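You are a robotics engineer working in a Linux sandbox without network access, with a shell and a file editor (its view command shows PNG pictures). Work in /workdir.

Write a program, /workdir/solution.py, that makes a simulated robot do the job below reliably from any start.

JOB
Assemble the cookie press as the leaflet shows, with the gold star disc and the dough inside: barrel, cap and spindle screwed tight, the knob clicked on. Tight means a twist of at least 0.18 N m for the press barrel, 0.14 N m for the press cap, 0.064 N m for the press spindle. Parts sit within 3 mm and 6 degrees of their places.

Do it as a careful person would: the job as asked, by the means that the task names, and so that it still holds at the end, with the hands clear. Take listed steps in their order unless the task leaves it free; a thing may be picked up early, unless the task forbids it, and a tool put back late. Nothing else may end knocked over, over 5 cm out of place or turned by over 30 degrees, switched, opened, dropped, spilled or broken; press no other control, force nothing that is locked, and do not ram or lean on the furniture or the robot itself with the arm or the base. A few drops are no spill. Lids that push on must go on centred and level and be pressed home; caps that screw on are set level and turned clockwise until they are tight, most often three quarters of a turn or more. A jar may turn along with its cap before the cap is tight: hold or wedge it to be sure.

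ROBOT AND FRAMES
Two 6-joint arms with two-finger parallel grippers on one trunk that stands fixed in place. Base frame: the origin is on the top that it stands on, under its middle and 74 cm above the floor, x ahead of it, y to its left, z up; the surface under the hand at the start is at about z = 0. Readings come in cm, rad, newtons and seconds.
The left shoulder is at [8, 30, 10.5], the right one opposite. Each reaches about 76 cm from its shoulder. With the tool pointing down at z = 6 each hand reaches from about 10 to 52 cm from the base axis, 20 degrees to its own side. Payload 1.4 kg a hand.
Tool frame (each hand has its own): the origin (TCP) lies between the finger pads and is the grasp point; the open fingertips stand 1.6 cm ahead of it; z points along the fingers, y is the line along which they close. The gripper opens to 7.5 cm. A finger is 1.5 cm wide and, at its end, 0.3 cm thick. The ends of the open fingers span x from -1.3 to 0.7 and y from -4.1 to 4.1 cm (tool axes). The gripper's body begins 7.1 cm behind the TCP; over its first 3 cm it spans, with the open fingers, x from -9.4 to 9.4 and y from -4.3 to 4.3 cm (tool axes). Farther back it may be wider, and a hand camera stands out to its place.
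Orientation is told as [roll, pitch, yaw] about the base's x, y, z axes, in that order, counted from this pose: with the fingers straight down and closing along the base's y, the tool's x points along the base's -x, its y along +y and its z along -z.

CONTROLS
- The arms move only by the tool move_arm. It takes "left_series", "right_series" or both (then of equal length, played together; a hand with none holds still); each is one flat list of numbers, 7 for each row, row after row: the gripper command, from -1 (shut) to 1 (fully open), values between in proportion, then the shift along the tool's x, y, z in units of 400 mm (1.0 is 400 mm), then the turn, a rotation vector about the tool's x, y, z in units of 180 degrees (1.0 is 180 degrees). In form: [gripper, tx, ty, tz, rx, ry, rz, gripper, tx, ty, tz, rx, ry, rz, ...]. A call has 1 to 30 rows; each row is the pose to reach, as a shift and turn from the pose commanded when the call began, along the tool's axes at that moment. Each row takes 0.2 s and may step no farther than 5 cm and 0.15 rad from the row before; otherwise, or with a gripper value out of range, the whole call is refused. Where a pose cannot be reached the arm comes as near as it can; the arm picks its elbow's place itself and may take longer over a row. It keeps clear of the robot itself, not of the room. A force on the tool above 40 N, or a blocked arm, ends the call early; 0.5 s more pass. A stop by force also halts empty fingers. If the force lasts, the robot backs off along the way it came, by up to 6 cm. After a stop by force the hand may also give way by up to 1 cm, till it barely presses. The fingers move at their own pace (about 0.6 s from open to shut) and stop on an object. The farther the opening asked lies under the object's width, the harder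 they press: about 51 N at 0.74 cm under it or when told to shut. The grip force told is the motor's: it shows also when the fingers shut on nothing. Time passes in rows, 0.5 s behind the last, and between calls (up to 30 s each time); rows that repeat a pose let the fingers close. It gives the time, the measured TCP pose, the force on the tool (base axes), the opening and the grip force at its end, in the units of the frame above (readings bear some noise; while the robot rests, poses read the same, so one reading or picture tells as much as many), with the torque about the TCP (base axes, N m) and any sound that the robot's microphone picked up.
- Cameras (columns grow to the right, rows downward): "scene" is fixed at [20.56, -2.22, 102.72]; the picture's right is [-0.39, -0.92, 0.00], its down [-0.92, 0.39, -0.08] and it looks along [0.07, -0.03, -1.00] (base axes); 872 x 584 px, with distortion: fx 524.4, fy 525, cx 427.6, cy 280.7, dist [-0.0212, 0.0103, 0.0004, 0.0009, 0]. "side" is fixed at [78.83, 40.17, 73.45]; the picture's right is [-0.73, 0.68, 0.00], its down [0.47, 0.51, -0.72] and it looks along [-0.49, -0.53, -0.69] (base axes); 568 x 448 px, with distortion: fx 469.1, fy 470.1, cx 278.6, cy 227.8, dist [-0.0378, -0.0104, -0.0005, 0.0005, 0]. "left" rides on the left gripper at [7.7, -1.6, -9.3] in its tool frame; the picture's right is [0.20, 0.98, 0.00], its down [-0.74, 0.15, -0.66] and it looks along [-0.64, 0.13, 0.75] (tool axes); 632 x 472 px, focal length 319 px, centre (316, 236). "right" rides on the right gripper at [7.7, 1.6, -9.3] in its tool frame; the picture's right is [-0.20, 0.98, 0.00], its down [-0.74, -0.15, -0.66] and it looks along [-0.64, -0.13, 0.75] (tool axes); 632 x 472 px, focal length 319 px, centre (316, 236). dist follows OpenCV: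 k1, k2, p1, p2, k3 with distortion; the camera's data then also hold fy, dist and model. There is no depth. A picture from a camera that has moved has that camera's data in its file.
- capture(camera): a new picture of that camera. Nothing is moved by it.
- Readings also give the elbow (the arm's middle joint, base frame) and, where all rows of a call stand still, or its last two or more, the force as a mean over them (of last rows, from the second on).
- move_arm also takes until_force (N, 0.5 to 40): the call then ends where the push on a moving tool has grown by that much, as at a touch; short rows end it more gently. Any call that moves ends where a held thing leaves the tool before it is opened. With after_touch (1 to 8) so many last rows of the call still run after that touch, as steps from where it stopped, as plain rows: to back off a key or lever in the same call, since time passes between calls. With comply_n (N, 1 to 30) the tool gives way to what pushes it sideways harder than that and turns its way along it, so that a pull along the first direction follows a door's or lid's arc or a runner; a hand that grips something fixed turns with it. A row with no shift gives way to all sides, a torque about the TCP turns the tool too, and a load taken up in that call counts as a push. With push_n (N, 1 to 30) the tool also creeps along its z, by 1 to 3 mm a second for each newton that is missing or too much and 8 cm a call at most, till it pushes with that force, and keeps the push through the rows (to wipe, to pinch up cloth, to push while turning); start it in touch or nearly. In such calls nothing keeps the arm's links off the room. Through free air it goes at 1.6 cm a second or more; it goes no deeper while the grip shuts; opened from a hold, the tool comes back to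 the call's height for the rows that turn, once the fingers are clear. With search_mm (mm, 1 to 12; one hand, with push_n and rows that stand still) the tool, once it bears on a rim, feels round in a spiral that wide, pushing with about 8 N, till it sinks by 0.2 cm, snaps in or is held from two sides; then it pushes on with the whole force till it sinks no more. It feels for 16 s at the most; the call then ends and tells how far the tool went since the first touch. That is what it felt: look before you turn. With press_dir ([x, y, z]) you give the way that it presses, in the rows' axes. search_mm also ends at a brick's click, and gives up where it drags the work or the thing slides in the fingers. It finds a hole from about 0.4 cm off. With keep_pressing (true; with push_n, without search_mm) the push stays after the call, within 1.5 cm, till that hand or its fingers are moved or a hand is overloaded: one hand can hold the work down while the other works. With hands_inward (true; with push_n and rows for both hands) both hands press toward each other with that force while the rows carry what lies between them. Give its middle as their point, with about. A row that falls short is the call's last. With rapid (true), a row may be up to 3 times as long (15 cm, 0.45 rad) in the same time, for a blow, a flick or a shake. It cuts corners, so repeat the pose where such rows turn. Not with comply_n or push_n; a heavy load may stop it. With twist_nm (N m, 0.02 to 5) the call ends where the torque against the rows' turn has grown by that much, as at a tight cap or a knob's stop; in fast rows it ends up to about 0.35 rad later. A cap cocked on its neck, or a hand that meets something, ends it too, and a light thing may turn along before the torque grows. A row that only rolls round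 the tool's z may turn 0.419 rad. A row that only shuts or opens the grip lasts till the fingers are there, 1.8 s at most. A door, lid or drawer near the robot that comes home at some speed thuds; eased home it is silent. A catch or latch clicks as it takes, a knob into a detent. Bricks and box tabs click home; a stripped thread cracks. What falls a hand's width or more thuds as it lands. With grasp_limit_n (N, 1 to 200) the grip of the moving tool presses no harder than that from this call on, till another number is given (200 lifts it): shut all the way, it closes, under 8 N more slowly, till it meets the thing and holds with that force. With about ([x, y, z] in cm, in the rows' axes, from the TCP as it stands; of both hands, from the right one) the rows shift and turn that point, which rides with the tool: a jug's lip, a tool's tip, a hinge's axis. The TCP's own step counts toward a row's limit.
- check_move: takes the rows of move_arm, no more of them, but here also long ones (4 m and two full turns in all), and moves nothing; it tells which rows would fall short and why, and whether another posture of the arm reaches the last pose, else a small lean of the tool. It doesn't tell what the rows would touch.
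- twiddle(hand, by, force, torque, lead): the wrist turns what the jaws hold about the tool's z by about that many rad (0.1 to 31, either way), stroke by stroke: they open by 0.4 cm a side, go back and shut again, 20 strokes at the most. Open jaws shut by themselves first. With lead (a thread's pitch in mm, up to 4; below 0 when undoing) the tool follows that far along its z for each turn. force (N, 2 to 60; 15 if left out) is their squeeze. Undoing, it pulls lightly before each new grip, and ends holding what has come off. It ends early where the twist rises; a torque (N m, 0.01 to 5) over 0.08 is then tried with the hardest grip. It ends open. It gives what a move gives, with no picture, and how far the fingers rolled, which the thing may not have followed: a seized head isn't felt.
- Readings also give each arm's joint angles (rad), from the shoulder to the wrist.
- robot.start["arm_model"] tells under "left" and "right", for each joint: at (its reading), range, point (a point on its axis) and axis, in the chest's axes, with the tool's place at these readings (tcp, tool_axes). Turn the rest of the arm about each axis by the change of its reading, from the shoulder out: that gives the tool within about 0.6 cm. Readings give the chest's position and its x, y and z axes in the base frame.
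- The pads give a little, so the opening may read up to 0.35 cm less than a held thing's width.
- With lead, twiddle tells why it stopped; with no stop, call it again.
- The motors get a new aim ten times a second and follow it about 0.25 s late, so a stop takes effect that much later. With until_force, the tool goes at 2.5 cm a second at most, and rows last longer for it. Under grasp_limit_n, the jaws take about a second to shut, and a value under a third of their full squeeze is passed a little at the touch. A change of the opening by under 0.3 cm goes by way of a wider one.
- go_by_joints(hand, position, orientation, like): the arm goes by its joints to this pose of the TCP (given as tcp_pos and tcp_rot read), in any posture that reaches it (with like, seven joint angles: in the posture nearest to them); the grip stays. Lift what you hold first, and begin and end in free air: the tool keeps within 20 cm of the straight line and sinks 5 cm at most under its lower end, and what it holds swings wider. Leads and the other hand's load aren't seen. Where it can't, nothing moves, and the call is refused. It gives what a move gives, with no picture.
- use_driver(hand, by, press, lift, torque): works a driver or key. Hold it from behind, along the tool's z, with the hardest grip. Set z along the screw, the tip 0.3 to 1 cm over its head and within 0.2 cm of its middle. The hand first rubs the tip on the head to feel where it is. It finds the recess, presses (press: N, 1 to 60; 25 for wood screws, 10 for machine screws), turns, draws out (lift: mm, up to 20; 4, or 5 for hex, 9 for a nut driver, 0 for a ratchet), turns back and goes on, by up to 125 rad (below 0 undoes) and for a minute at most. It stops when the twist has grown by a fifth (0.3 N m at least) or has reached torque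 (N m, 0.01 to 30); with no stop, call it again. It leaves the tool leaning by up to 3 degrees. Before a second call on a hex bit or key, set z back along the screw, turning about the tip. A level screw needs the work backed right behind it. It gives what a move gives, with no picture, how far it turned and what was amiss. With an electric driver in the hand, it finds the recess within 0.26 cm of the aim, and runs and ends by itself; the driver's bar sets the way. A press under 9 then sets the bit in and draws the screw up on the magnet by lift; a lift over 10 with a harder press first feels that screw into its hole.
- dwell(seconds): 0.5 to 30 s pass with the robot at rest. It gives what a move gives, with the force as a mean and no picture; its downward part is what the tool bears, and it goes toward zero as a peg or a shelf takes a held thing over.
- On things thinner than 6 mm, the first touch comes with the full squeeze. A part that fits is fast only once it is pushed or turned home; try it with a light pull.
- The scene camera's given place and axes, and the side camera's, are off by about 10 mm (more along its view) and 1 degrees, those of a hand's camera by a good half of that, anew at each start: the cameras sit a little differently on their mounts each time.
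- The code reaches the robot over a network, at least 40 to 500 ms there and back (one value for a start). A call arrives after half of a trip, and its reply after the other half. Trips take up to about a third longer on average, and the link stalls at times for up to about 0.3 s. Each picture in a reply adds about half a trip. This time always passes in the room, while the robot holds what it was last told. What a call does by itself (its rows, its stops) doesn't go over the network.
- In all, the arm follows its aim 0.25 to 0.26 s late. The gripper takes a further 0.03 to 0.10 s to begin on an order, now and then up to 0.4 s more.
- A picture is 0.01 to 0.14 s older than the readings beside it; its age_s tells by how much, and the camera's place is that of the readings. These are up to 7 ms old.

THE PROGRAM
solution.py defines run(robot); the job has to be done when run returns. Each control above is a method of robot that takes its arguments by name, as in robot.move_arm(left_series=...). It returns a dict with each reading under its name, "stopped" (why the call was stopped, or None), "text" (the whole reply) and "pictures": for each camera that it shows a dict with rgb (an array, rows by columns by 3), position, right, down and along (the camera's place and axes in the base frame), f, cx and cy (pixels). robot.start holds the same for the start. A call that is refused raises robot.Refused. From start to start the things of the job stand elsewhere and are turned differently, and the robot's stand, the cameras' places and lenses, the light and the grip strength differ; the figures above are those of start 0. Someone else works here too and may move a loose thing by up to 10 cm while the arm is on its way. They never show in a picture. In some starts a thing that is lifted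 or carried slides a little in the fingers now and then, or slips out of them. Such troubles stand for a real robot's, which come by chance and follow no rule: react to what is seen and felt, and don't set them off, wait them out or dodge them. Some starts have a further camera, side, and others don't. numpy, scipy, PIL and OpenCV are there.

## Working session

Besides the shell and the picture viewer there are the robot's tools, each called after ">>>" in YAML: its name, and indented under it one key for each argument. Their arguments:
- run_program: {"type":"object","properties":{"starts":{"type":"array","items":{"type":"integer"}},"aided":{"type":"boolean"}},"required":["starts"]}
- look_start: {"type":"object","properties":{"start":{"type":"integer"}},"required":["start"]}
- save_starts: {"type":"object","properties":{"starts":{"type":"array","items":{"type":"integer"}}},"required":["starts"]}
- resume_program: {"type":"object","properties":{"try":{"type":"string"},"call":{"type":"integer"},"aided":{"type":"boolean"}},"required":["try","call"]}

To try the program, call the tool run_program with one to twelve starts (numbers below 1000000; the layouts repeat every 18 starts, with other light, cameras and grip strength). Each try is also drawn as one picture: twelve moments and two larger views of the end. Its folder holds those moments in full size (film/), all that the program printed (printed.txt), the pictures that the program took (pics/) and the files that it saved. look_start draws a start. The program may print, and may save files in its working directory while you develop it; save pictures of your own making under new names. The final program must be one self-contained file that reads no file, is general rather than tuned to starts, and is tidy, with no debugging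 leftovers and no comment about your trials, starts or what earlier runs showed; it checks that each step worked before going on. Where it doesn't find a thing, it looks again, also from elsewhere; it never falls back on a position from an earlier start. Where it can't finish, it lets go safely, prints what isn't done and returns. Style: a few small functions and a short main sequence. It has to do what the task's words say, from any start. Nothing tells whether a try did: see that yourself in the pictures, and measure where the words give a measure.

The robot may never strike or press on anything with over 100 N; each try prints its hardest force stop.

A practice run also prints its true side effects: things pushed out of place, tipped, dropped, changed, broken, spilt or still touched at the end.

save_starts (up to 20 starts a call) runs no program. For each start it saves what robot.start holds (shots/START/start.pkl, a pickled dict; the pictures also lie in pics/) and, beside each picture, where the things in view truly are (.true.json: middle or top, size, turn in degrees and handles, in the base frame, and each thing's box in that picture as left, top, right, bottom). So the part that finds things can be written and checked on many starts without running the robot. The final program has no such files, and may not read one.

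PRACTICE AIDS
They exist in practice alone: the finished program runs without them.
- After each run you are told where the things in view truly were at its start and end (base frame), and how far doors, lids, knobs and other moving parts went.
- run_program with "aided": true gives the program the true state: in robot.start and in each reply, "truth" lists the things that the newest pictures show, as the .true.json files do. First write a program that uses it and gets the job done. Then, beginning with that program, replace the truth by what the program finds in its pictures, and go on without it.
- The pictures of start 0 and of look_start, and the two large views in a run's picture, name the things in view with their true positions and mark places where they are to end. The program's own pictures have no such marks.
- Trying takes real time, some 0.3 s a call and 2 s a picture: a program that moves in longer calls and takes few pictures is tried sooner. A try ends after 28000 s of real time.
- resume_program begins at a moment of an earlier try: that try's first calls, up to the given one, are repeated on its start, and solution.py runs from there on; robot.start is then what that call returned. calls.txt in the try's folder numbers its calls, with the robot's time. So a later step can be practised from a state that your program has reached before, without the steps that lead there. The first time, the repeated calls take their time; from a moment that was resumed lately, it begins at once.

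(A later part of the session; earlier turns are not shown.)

View /workdir/v/m.png

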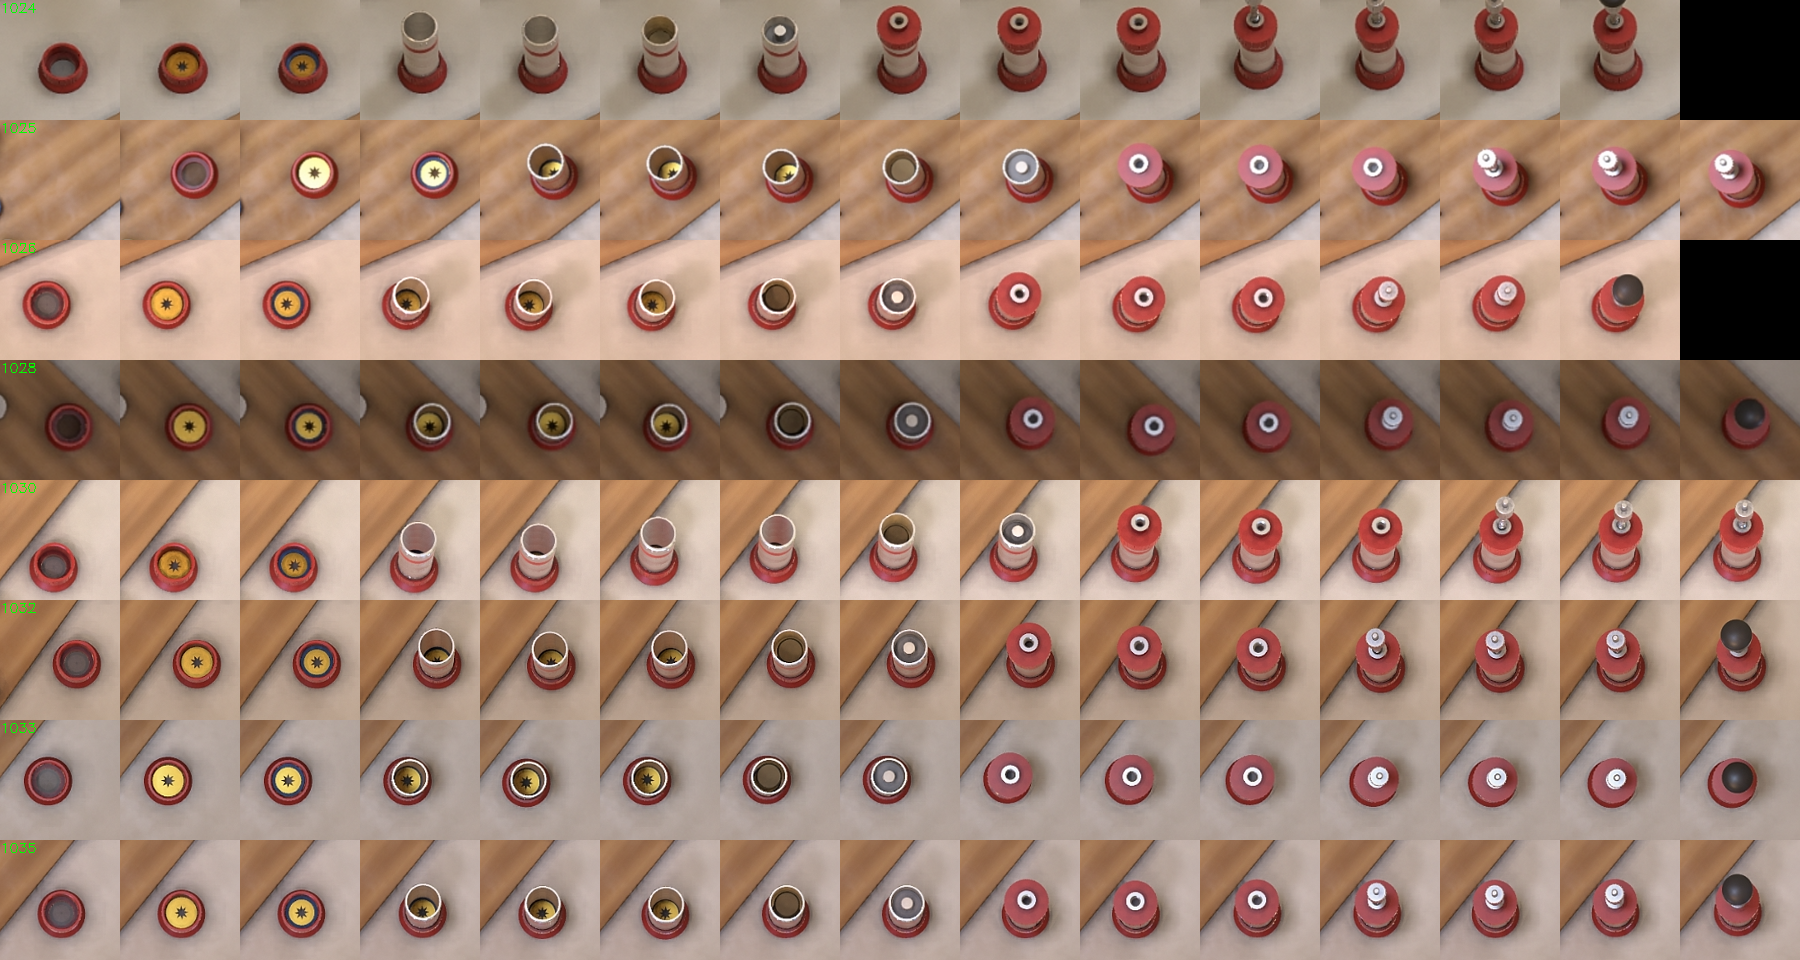

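```bash
cd /workdir && sed -n 1,520p solution.py
```

```text
"""Assembles the cookie press with two arms.

The robot first looks around, which gives it the parts' places and the errors of its arms and cameras. Then it adds
the parts in the leaflet's order, lining each up in the pictures of both hands and looking how it sits. To tighten
a thread, one hand holds the foot ring while the other turns till the torque rises.

Lengths are in cm, angles in rad, forces in N and torques in N m. A pose is a 4 x 4 matrix, and most
helpers also take stacks of poses. A part's own frame has z along its axis and z = 0 at its underside.
"""
import contextlib
import copy
import functools
import itertools
from collections import namedtuple

import cv2
import numpy as np
from numpy.linalg import inv, norm
from scipy.spatial import ConvexHull
from scipy.spatial.transform import Rotation


class Trouble(Exception):
    """A step did not work out."""


# ---------------------------------------------------------------- geometry

X, Y, Z = np.eye(3)
DOWN = np.diag([-1.0, 1.0, -1.0, 1.0])


def pose(shift=(0, 0, 0), turn=(0, 0, 0)):
    shift, turn = np.broadcast_arrays(shift, turn)
    T = np.tile(np.eye(4), shift.shape[:-1] + (1, 1))
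    T[..., :3, :3] = Rotation.from_rotvec(turn.reshape(-1, 3) * 1.0).as_matrix().reshape(shift.shape + (3,))
    T[..., :3, 3] = shift
    return T


def unpose(T):
    """Shift and rotation vector of a pose, as six numbers."""
    turn = Rotation.from_matrix(T[..., :3, :3].reshape(-1, 3, 3)).as_rotvec()
    return np.concatenate([T[..., :3, 3], turn.reshape(T.shape[:-2] + (3,))], -1)


def nudge(six):
    return pose(six[..., :3], six[..., 3:])


def along(axis, distance):
    return pose(shift=np.multiply.outer(distance, axis))


def about(axis, angle):
    cross = np.zeros((4, 4))
    cross[[2, 0, 1], [1, 2, 0]] = axis
    cross = cross - cross.T
    return np.eye(4) + np.multiply.outer(np.sin(angle), cross) + np.multiply.outer(1 - np.cos(angle), cross @ cross)


def apply(T, points):
    return points @ np.swapaxes(T[..., :3, :3], -1, -2) + T[..., None, :3, 3]


def unit(v):
    return v / (norm(v, axis=-1, keepdims=True) + 1e-12)


def grid(*axes):
    """All combinations of the values, one array for each axis."""
    return np.reshape(np.meshgrid(*axes, indexing="ij"), (len(axes), -1))


def best(cost, count):
    """The indices of so many of the lowest costs, as far as they are finite."""
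    return cost.argsort()[:min(count, np.isfinite(cost).sum())]


def aligned(T, axis):
    """T, turned the short way about its origin till its z lies along the axis."""
    turn = unit(np.cross(T[:3, 2], axis) + 1e-9 * T[:3, 0]) * np.arccos(np.clip(T[:3, 2] @ axis, -1, 1))
    return pose(T[:3, 3], turn) @ pose(-T[:3, 3]) @ T


def centred(T):
    """A part's pose in the tool frame, once the fingers have brought its axis midway between them."""
    return aligned(along(Y, -T[1, 3]) @ T, unit(T[:3, 2] * [1, 0, 1]))


def line(first, last, pace):
    """Poses that lead straight from the first to the last."""
    step = unpose(inv(first) @ last)
    count = int(max(norm(step[:3]) / pace, norm(step[3:]) / .09)) + 1
    return first @ nudge(np.outer(np.arange(1, count + 1) / count, step))


# ---------------------------------------------------------------- the arm's build

AXES = np.array([Z, Y, Y, Y, X, Z])
LINKS = [pose([2, 0, 10.5]), pose([0, 0, 26.4]), pose([25.225, 0, 0]), pose([0, 0, -7.4]), pose(),
         DOWN @ pose([4.4, 0, 16.63])]
LOWEST = np.array([-2.5, -1.536, -1.37, -2.866, -1.536, -2.059])
HIGHEST = np.array([2.5, 2.059, 1.243, 0.205, 1.536, 2.059])


def chain(q):
    """The frames at the ends of the six links, in the frame of the arm's foot. The last is the TCP."""
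    steps = (about(axis, q[..., i]) @ link for i, (axis, link) in enumerate(zip(AXES, LINKS)))
    return list(itertools.accumulate(steps, np.matmul))


def levers(q):
    """How the TCP shifts with each joint."""
    frames = np.stack(chain(q), -3)
    joints = frames @ inv(LINKS)
    return np.cross((joints[..., :3, :3] @ AXES[..., None])[..., 0], frames[..., 5:, :3, 3] - joints[..., :3, 3])


def joint_angles(T):
    """The inverse of chain. Out of reach, the elbow's angle lies beyond its limit."""
    x, y, z = np.moveaxis((T @ inv(LINKS[5]))[..., :3, 3], -1, 0)
    heading = np.arctan2(y, x)
    M = about(Z, -heading) @ T @ DOWN
    pitch = np.arctan2(M[..., 0, 2], M[..., 2, 2])
    out, up = np.hypot(x, y) - 2 + 7.4 * np.sin(pitch), z - 10.5 + 7.4 * np.cos(pitch)
    bend = np.arccos(np.clip((out ** 2 + up ** 2 - 26.4 ** 2 - 25.225 ** 2) / (2 * 26.4 * 25.225), -1, 1))
    shoulder = np.arctan2(out, up) - np.arctan2(25.225 * np.sin(bend), 26.4 + 25.225 * np.cos(bend))
    elbow = np.where(bend > 0, bend - np.pi / 2, -9)
    return np.stack([heading, shoulder, elbow, pitch - shoulder - elbow, -np.arcsin(np.clip(M[..., 1, 2], -1, 1)),
                     np.arctan2(M[..., 1, 0], M[..., 1, 1])], -1)


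def slack(q):
    """How far the joints keep from their limits. A stretched elbow and wrist joints in line have less effect."""
    spare = np.minimum((q - LOWEST) * [1, 1, .5, 1, 1, 1], HIGHEST - q)
    return (spare * abs(np.cos(q[..., 4:5])) ** np.array([0, 0, 0, 1, 0, 1])).min(-1) - .02


def block(first, last, counts):
    """Points of a tapering block between two rectangles, each given as z, x from, x to, y from, y to."""
    s, u, v = grid(*(np.linspace(0, 1, n) for n in counts))
    z, x0, x1, y0, y1 = np.outer(first, 1 - s) + np.outer(last, s)
    return np.c_[x0 + u * (x1 - x0), y0 + v * (y1 - y0), z]


def hull(opening, mirror):
    """The arm's convex pieces as (link, points in its frame). The first two are the camera and its stalk."""
    finger = [block((1.6, -.5, .7, 0, .3), (-1.2, -3.6, .7, 0, 1), (6, 5, 2)),
              block((-1.2, -3.6, .7, 0, 1), (-6.3, -9.8, .8, 0, 2.75), (5, 7, 2))]
    return [(5, block((-9.3, 7, 8.6, .6, 2.6), (-11.2, 7, 10.3, .4, 2.9), (3, 3, 3)) * [1, mirror, 1]),
            (5, block((-11.2, -2, 10.3, 0, 2.9), (-13.2, -2, 9.5, 0, 2.9), (2, 8, 2)) * [1, mirror, 1]),
            *[(5, (piece + opening / 2 * Y) * [1, side, 1]) for piece in finger for side in (1, -1)],
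            (5, block((-6.6, -9.6, .8, -opening / 2 - 2.7, opening / 2 + 2.7), (-10, -9.4, .8, -4.4, 4.4), (2, 7, 7))),
            (5, block((-10, -7.6, -1.2, -3.2, 3.2), (-20, -7.6, -1.2, -3.2, 3.2), (5, 3, 3))),
            (3, block((-3.3, -3.3, 8.5, -3.3, 3.3), (10.5, -3.3, 6, -3.5, 3.5), (5, 4, 3))),
            (2, block((-3, -27, 0, -3.5, 3.5), (8.5, -27, -20, -3.5, 3.5), (3, 8, 2))),
            (1, block((3, -3, 3, -4.3, 4.3), (-26, -3, 3, -4.3, 4.3), (8, 2, 2)))]


# ---------------------------------------------------------------- the things

RED, GOLD, BLUE, WHITE, YELLOW, BLACK, WOOD, STEEL = range(8)
# Half cross-sections of the round things: corners (radius, height), with the next colour where a line shows.
PROFILES = {
    "foot": [(1.88, 0, RED), (3.7, 0), (3.7, .15), (3, 1.25), (3, 3.4), (2.65, 3.4), (2.52, 3.28), (2.52, 1.2),
             (1.88, 1.2)],
    "disc": [(0, 0, GOLD), (2.35, 0), (2.43, .09), (2.43, .22), (2.33, .36), (0, .36)],
    "seal": [(1.95, 0, BLUE), (2.44, 0), (2.44, .39), (1.95, .39)],
    "barrel": [(2.24, 0, STEEL), (2.48, 0), (2.48, 7.82, RED), (2.48, 8.8, STEEL), (2.48, 10.96), (2.24, 10.96)],
    "dough": [(0, 0, YELLOW), (1.58, 0, YELLOW), (1.84, .31), (1.84, 7.69), (1.58, 8, YELLOW), (0, 8)],
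    "piston": [(0, 0, WHITE), (1.93, 0, WHITE), (2.08, .19), (2.08, 1.2), (.78, 1.2), (.78, 3.06), (0, 3.06)],
    "cap": [(2.55, 0, RED), (2.95, 0), (2.95, 1.8), (1.2, 1.8), (1.2, 3, STEEL), (.56, 3), (.52, 1.4, RED),
            (2.55, 1.4)],
    "spindle": [(0, 0, STEEL), (.31, .05), (.44, .2), (.47, .45), (.47, 5.64), (1.16, 5.64), (1.16, 7.43), (.4, 7.43),
                (.37, 8.46), (0, 8.46)],
    "knob": [(.4, 0, BLACK), (.86, 0), (1.88, 1.21, BLACK), (1.88, 2.18), (1.62, 2.5), (.93, 2.72), (0, 2.82),
             (0, 1.2), (.4, 1.2)],
    "slit disc": [(0, 0, WHITE), (2.43, 0), (2.43, .35), (0, .35)],
    "socket": [(.6, 0, WOOD), (1.4, 0), (1.4, 3), (.6, 3)],
    "peg": [(0, 0, WOOD), (.4, 0), (.4, 1.4), (0, 1.4)],
    "stand": [(0, 0, WOOD), (1.4, 0), (1.4, 1.4), (0, 1.4)],
}
# The loose things, the plainest to see first, and the tilts in degrees at which they often and seldom rest.
TILTS = {"seal": ([0], []), "foot": ([0], [180]), "cap": ([0], [90, 146, 180]), "disc": ([0], []),
         "slit disc": ([0], []), "knob": ([0, 180], [58]), "dough": ([0, 90], []), "barrel": ([0, 90, 180], []),
         "piston": ([0], [90, 125]), "spindle": ([0, 83], [])}
BOARD = np.array([16, 36, 1.2])  # half depth, half width, thickness
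LEAFLET = block((0, 17.5, 17.5, -30, 22), (27, 38, 38, -30, 22), (4, 1, 9))  # where it leans behind the board
FITTINGS = [("socket", -4, -20), ("peg", -4, -26), ("stand", -12.5, 15), ("stand", -12.5, 23),
            ("peg", -4.5, 15.7), ("peg", -6.4, 12.4), ("peg", -2.6, 12.4)]
FINGER = np.array([(-3.68, .11, -2.09), (-1.41, -.02, .47), (-.4, -.02, 1.59), (.58, -.02, 1.59), (.68, .22, 1.6),
                   (.7, .7, -1.14), (.71, 2.21, -4.78)]) + 3.75 * Y  # outline of an open finger
# How far a thing may be from where it is thought to be: shift and turn.
FIXED = np.full(6, 1e-5)
RESTING = np.array([1, 1, .03, .004, .004, .3])
LOOSE = np.array([1, 1, .7, .3, .3, .3])


def dotted(corners, spacing):
    """Points along a line through the corners, and its direction at each."""
    dots = [(a + s * (b - a), unit(b - a)) for a, b in zip(corners, corners[1:])
            for s in np.linspace(0, 1, 2 * int(norm(b - a) / spacing) + 3)[1::2]]
    return np.swapaxes(dots, 0, 1)


def faces_of(name, level):
    """Each face holds its first corner, its own run, the run of the face before, its colour, and if a line shows."""
    corners = np.array([c[:2] for c in PROFILES[name]]) + [0, level]
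    colours = [c[2] for c in itertools.accumulate(PROFILES[name], lambda a, b: (*b, a[2]))]
    runs = np.roll(corners, -1, 0) - corners
    return np.c_[corners, runs, np.roll(runs, 1, 0), colours, [len(c) > 2 for c in PROFILES[name]]]


class Thing:
    """Something whose pose is measured, in the base frame or in the tool frame of its carrier."""

    def __init__(self, place, doubt, carrier=None):
        self.middle = np.zeros(3)
        self.put(place, doubt, carrier)

    def put(self, place, doubt, carrier=None):
        self.place, self.doubt, self.carrier, self.error = place, doubt, carrier, np.zeros(6)

    def pose(self):
        pivot = pose() if self.carrier else pose(apply(self.place, self.middle)[0])
        return pivot @ nudge(self.error) @ inv(pivot) @ self.place

    def world(self):
        return self.carrier.tcp() @ self.pose() if self.carrier else self.pose()

    def centre(self):
        return apply(self.world(), self.middle)[0]


class Lump(Thing):
    """A convex obstacle."""

    def __init__(self, points, padding):
        super().__init__(pose(), FIXED)
        self.middle, self.planes = points.mean(0), np.unique(ConvexHull(points).equations.round(3), axis=0)
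        self.size, self.padding = norm(points - self.middle, axis=1).max(), padding

    def gap(self, points):
        return (points @ self.planes[:, :3].T + self.planes[:, 3]).max(-1) - self.padding


class Fingers(Thing):
    def looks(self, eye):
        edge = dotted(FINGER, .3)
        points, tangents = np.concatenate([edge, edge * [1, -1, 1]], 1)
        inside = 0.8 * points + 0.2 * FINGER.mean(0) * np.where(points * Y < 0, -1, 1)
        return points, tangents, inside, np.full(len(inside), BLACK)


class Board(Thing):
    def __init__(self):
        super().__init__(pose([42, 0, 0]), np.array([9, 9, 1e-3, 1e-5, 1e-5, .2]))

    def looks(self, eye):
        corners = BOARD * [(1, 1, 1), (1, -1, 1), (-1, -1, 1), (-1, 1, 1), (1, 1, 1)]
        sides = [dotted(np.array([a, b]) * [1, 1, (eye - a)[:2] @ (a + b)[:2] < 0], 1)
                 for a, b in zip(corners, corners[1:])]
        face = grid(np.linspace(-.95, .95, 8), np.linspace(-.97, .97, 16), [1]).T * BOARD
        return *np.concatenate(sides, 1), face, np.full(len(face), WOOD)

    def beyond(self, points):
        """How far the points lie outside the board's rim, seen from above."""
        return (abs(apply(inv(self.pose()), points)) - BOARD)[..., :2].max(-1)

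    def at_rim(self, part):
        span = max(part.radius, part.size * norm(part.pose()[:2, 2]))
        return abs(self.beyond(part.centre())) < span + 1.2 and part.lowest(part.pose()) < 2


class Part(Thing):
    """A round thing, or several of them on one axis."""

    def __init__(self, name, place=pose(), doubt=LOOSE):
        super().__init__(place, doubt)
        self.name, self.levels = name, {}
        self.add(name, 0)

    def add(self, name, level):
        self.levels = {**self.levels, name: level}
        self.faces = np.vstack([faces_of(*piece) for piece in self.levels.items()])
        self.radius, self.height = self.faces[:, :2].max(0)
        self.middle, self.size = self.height / 2 * Z, np.hypot(self.radius, self.height / 2)

    def remove(self, name):
        self.levels.pop(name, None)
        self.add(self.name, 0)

    def perch(self):
        """The thin parts come on stands this high."""
        return 1.4 * (self.height < 1)

    def lowest(self, T):
        """The height of its lowest point."""
        return T[2, 3] + (self.faces[:, :2] @ [-norm(T[:2, 2]), T[2, 2]]).min()

    def skin(self):
        """Points all over it."""
        rings = [(r + s * dr, 0, z + s * dz) for r, z, dr, dz in self.faces[:, :4] if dz > 0
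                 for s in np.linspace(0, 1, int(dz / 2) + 2)]
        return apply(about(Z, np.arange(10) * np.pi / 5), np.array(rings)).reshape(-1, 3)

    def gap(self, points):
        """How far the points are from it, with its hollows taken as filled."""
        p = apply(inv(self.world()), points)
        r = np.hypot(p[..., 0], p[..., 1])
        gaps = [np.array([r - r0 - max(dr, 0), abs(p[..., 2] - z - dz / 2) - dz / 2])
                for r0, z, dr, dz in self.faces[:, :4] if dz > 0]
        return np.min([norm(np.maximum(g, 0), axis=0) + np.minimum(g.max(0), 0) for g in gaps], 0)

    def hit(self, eye, rays):
        """How far each ray from the eye gets before it meets the part, and at which face."""
        r, z, dr, dz = self.faces.T[:4]
        t0, t1 = (z - eye[2]) / rays[:, 2:], dz / rays[:, 2:]
        flat = rays[:, :1] + 1j * rays[:, 1:2]
        start, run = complex(*eye[:2]) + t0 * flat, t1 * flat
        a, b = abs(run) ** 2 - dr ** 2 + 1e-12, (start * run.conj()).real - r * dr
        root = b ** 2 - a * (abs(start) ** 2 - r ** 2)
        s = (np.multiply.outer([1, -1], abs(root) ** .5) - b) / a
        reach = np.where((root > 0) & (s >= 0) & (s <= 1) & (t0 + s * t1 > 0), t0 + s * t1, np.inf).min(0)
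        return reach.min(1), reach.argmin(1)

    def looks(self, eye):
        """What shows from the eye: points on edges, their directions, points on faces, their colours."""
        away, bearing = np.hypot(*eye[:2]) + 1e-9, np.arctan2(eye[1], eye[0])
        edges = []
        for r, z, dr, dz, last_dr, last_dz, _, marked in self.faces:
            angles = np.linspace(0, 2 * np.pi, int(21 * r), endpoint=False)
            facing = np.outer([dz, last_dz], away * np.cos(angles) - r) - np.c_[[dr, last_dr]] * (eye[2] - z)
            crease = marked > 0 or abs(np.angle(complex(dr, dz) / complex(last_dr, last_dz))) > .9
            edges += [(r, z, a, 0, 0, 1) for a in angles[crease | (facing.prod(0) < 0)]]
            if dz and r + dr + r and abs(limb := (r + dr * (eye[2] - z) / dz) / away) < 1:
                edges += [(r + s * dr, z + s * dz, side * np.arccos(limb), dr, dz, 0) for side in (1, -1)
                          for s in np.linspace(0, 1, 2 * int(abs(dz) / .3) + 3)[1::2]]
        r, z, angle, dr, dz, round_ = np.array(edges).T[..., None]
        outward = np.cos(angle + bearing) * X + np.sin(angle + bearing) * Y
        points, tangents = r * outward + z * Z, unit(dr * outward + dz * Z + round_ * np.cross(Z, outward))
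        shown = self.hit(eye, unit(points - eye))[0] > norm(points - eye, axis=1) - .12
        across = np.arange(-self.size, self.size, .37)
        rays = unit(apply(aligned(pose(self.middle), unit(eye - self.middle)), grid(across, across, [0]).T) - eye)
        reach, face = self.hit(eye, rays)
        met = reach < np.inf
        return points[shown], tangents[shown], eye + rays[met] * reach[met, None], self.faces[face[met], 6].astype(int)


# ---------------------------------------------------------------- moving an arm

PARK = joint_angles(pose([15, 0, 28], [0, -.85, 0]) @ DOWN)
PLAY = np.array([4, 11, -10, 7, -8, 5]) * 1e-3     # how far friction lets each joint trail its aim
STIFFNESS = np.array([80, 80, 80, 11, 11, 10])     # N m per rad
# How far the readings may be off: the arm's foot (6), joint offsets (6), joint sag (6), camera mount (6).
ARM_DOUBT = np.array([1, 1, 1, .015, .015, .02, .02, .015, .03, .06, .06, .06,
                      1e-6, 3e-4, 1e-3, 1e-3, 1e-3, 1e-3, .5, .5, .5, .006, .006, .006])


class Link:
    """The robot, its latest readings, and the sounds it has heard."""

    def __init__(self, robot):
        self.robot, self.reading, self.heard = robot, robot.start, ""

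    def do(self, control, **arguments):
        try:
            self.reading = getattr(self.robot, control)(**arguments)
        except self.robot.Refused as refusal:
            raise Trouble(f"the robot refused: {refusal}") from refusal
        self.heard += str(self.reading.get("heard") or "")


class Arm:
    """One arm. Joint angles are those that the motors read, poses are true ones."""

    def __init__(self, link, name):
        self.link, self.name = link, name
        self.mirror = np.array([-1, 1, 1, 1, -1, -1]) if name == "left" else np.ones(6)
        self.foot = pose([6, -30 * self.mirror[0], 0])
        self.error, self.doubt, self.mount = np.zeros(24), ARM_DOUBT, None
        self.opening, self.held, self.supposed = 7.5, None, None
        self.aim, self.bias = self.joints(), np.array([0, -2, -2, 0, 0, 0]) * 1e-3

    def read(self, name):
        return np.array(self.link.reading[f"{self.name}_{name}"])

    def read_pose(self):
        return pose(self.read("tcp_pos"), Rotation.from_euler("xyz", self.read("tcp_rot")).as_rotvec()) @ DOWN

    def joints(self):
        return joint_angles(inv(self.foot) @ self.read_pose()) if self.supposed is None else self.supposed

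    @contextlib.contextmanager
    def supposed_at(self, T):
        self.supposed = self.solve(T)
        try:
            yield
        finally:
            self.supposed = None

    def bent(self, q):
        """The true joint angles at these readings."""
        return q + self.error[..., 6:12] + self.error[..., 12:18] * levers(q)[..., 2]

    def tcp(self, q=None):
        return self.foot @ nudge(self.error[..., :6]) @ chain(self.bent(self.joints() if q is None else q))[-1]

    def solve(self, T):
        """The readings at which the TCP is at T."""
        q = joint_angles(inv(self.foot @ nudge(self.error[:6])) @ T)
        return q - self.error[6:12] - self.error[12:18] * levers(q - self.error[6:12])[..., 2]

    def ease(self, T):
        """The poses, with the fingers pitched outward where the wrist can't bend far enough for them."""
        for _ in range(4):
            q, at = self.solve(T), T[..., :3, 3]
            excess = np.clip(q[..., 3:4] - HIGHEST[3] + .06, 0, .4)
            T = pose(at, -.5 * excess * about(Z, q[..., 0])[..., :3, 1]) @ pose(-at) @ T
        return T

    def eye(self):
        """The camera's pose in the tool frame."""
        return self.mount @ nudge(self.error[..., 18:])

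    def frames(self, q):
        return self.foot @ nudge(self.error[:6]) @ np.array(chain(self.bent(q)))

    def pieces(self, q, opening):
        frames = self.frames(q)
        return [apply(frames[link], points) for link, points in hull(opening, self.mirror[0])]

    def lumps(self):
        return list(map(Lump, self.pieces(self.joints(), self.read("width")), [0] * 8 + [.5, 2, 2]))

    def parked(self):
        return abs(self.joints() - PARK).max() < .06

    def play(self, rows, **options):
        """Aims at the rows of joint angles in turn. Tells whether all of them ran."""
        for part in np.array_split(np.clip(rows, LOWEST + .003, HIGHEST - .003), (len(rows) + 20) // 21):
            steps = unpose(inv(chain(self.aim)[-1]) @ chain(part)[-1]) / np.repeat([40, np.pi], 3)
            series = np.insert(steps, 0, self.opening / 3.75 - 1, axis=1).ravel().tolist()
            self.link.do("move_arm", **{f"{self.name}_series": series}, **options)
            self.aim = part[-1]
            if self.link.reading["stopped"] or "out of reach" in self.link.reading["text"]:
                self.aim = self.joints()
                return False
        return True

    def move(self, rows, **options):
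        if not self.play(rows, **options):
            raise Trouble(f"the {self.name} arm was stopped: {self.link.reading['stopped'] or 'out of reach'}")

    def renew_aim(self):
        """Rows count from the robot's own aim, which is not told: this sets it."""
        T = self.foot @ chain(self.aim)[-1] @ DOWN
        self.link.do("go_by_joints", hand=self.name, position=T[:3, 3].tolist(),
                     orientation=Rotation.from_matrix(T[:3, :3]).as_euler("xyz").tolist())

    def rows(self, poses, push=(0, 0, 0), hum=1.3):
        """Rows that lead through the poses while the tool pushes. A fine shaking keeps the joints from sticking."""
        q = self.solve(poses)
        if slack(q).min() < -.5:
            raise Trouble(f"the {self.name} arm does not reach there")
        q = q + self.bias + (levers(q) @ np.reshape(push, (-1, 3, 1)))[..., 0] / 100 / STIFFNESS
        q = route([self.aim, *np.clip(q, LOWEST, HIGHEST)], 2, .1)
        return np.r_[q + hum * np.outer((-1) ** np.arange(len(q)), PLAY), q[-1:]]

    def glide(self, T, pace=1.0):
        self.move(self.rows(self.ease(line(self.tcp(), T, pace))))

    def settle(self, T, within=.1):
        """Comes to rest at a pose close by, as exactly as it can. It does not insist where something is in the way."""
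        goal, fading = self.solve(T), np.r_[np.linspace(2.4, .5, 12) * (-1) ** np.arange(12), 0]
        sag = .012 + bool(self.held) * .4 / STIFFNESS
        for gain in .75, .5, .4, .3:
            self.move(np.r_[self.rows(line(self.tcp(), T, .8)), goal + self.bias + np.outer(fading, PLAY)])
            miss = goal - self.joints()
            self.bias = np.clip(self.bias + gain * miss, -sag, sag)
            if not within < norm(miss @ levers(goal)) < 1:
                break

    def grip(self, opening, force=200):
        self.opening = opening
        self.move([self.aim], grasp_limit_n=force)


def told_pose(picture):
    axes = np.transpose([picture["right"], picture["down"], picture["along"]])
    return pose(picture["position"], Rotation.from_matrix(axes).as_rotvec())


def route(corners, pace=3.0, turn=.13):
    """Rows of joint angles that lead from the first corner through the others."""
    rows = []
    for a, b in zip(corners, corners[1:]):
        T = chain(np.linspace(a, b, 9))[-1]
        step = norm(unpose(inv(T[:-1]) @ T[1:]).reshape(8, 2, 3), axis=2) / [pace, turn]
        rows.extend(np.linspace(a, b, int(8 * step.max()) + 2)[1:])
    return np.array(rows)


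# ---------------------------------------------------------------- seeing

RNG = np.random.default_rng(0)
# Mean and width of each colour's brightness, redness and yellowness, as logarithms against the board's wood.
TINT_AXES = np.array([(.5, 1, 0), (.5, -1, 1), (0, 0, -1)], "f4")
TINTS = np.array([[(-.6, .7, -.2), (.55, .33, .25)], [(.4, -.1, .3), (.4, .2, .45)], [(-.42, -.5, -.65), (.4, .22, .2)],
                  [(.3, -.23, -.32), (.45, .08, .1)], [(.15, -.04, .19), (.35, .09, .12)],
                  [(-1.1, -.18, -.3), (.45, .18, .2)], [(0, 0, 0), (.3, .08, .13)]], "f4")


class View:
    """A picture, with how the arms stood when it was taken. Pixels are complex numbers."""

    def __init__(self, picture, camera, arms):
        self.lens, self.camera = picture, camera
        self.stance = {arm: (arm.joints(), arm.read("width")) for arm in arms}
```

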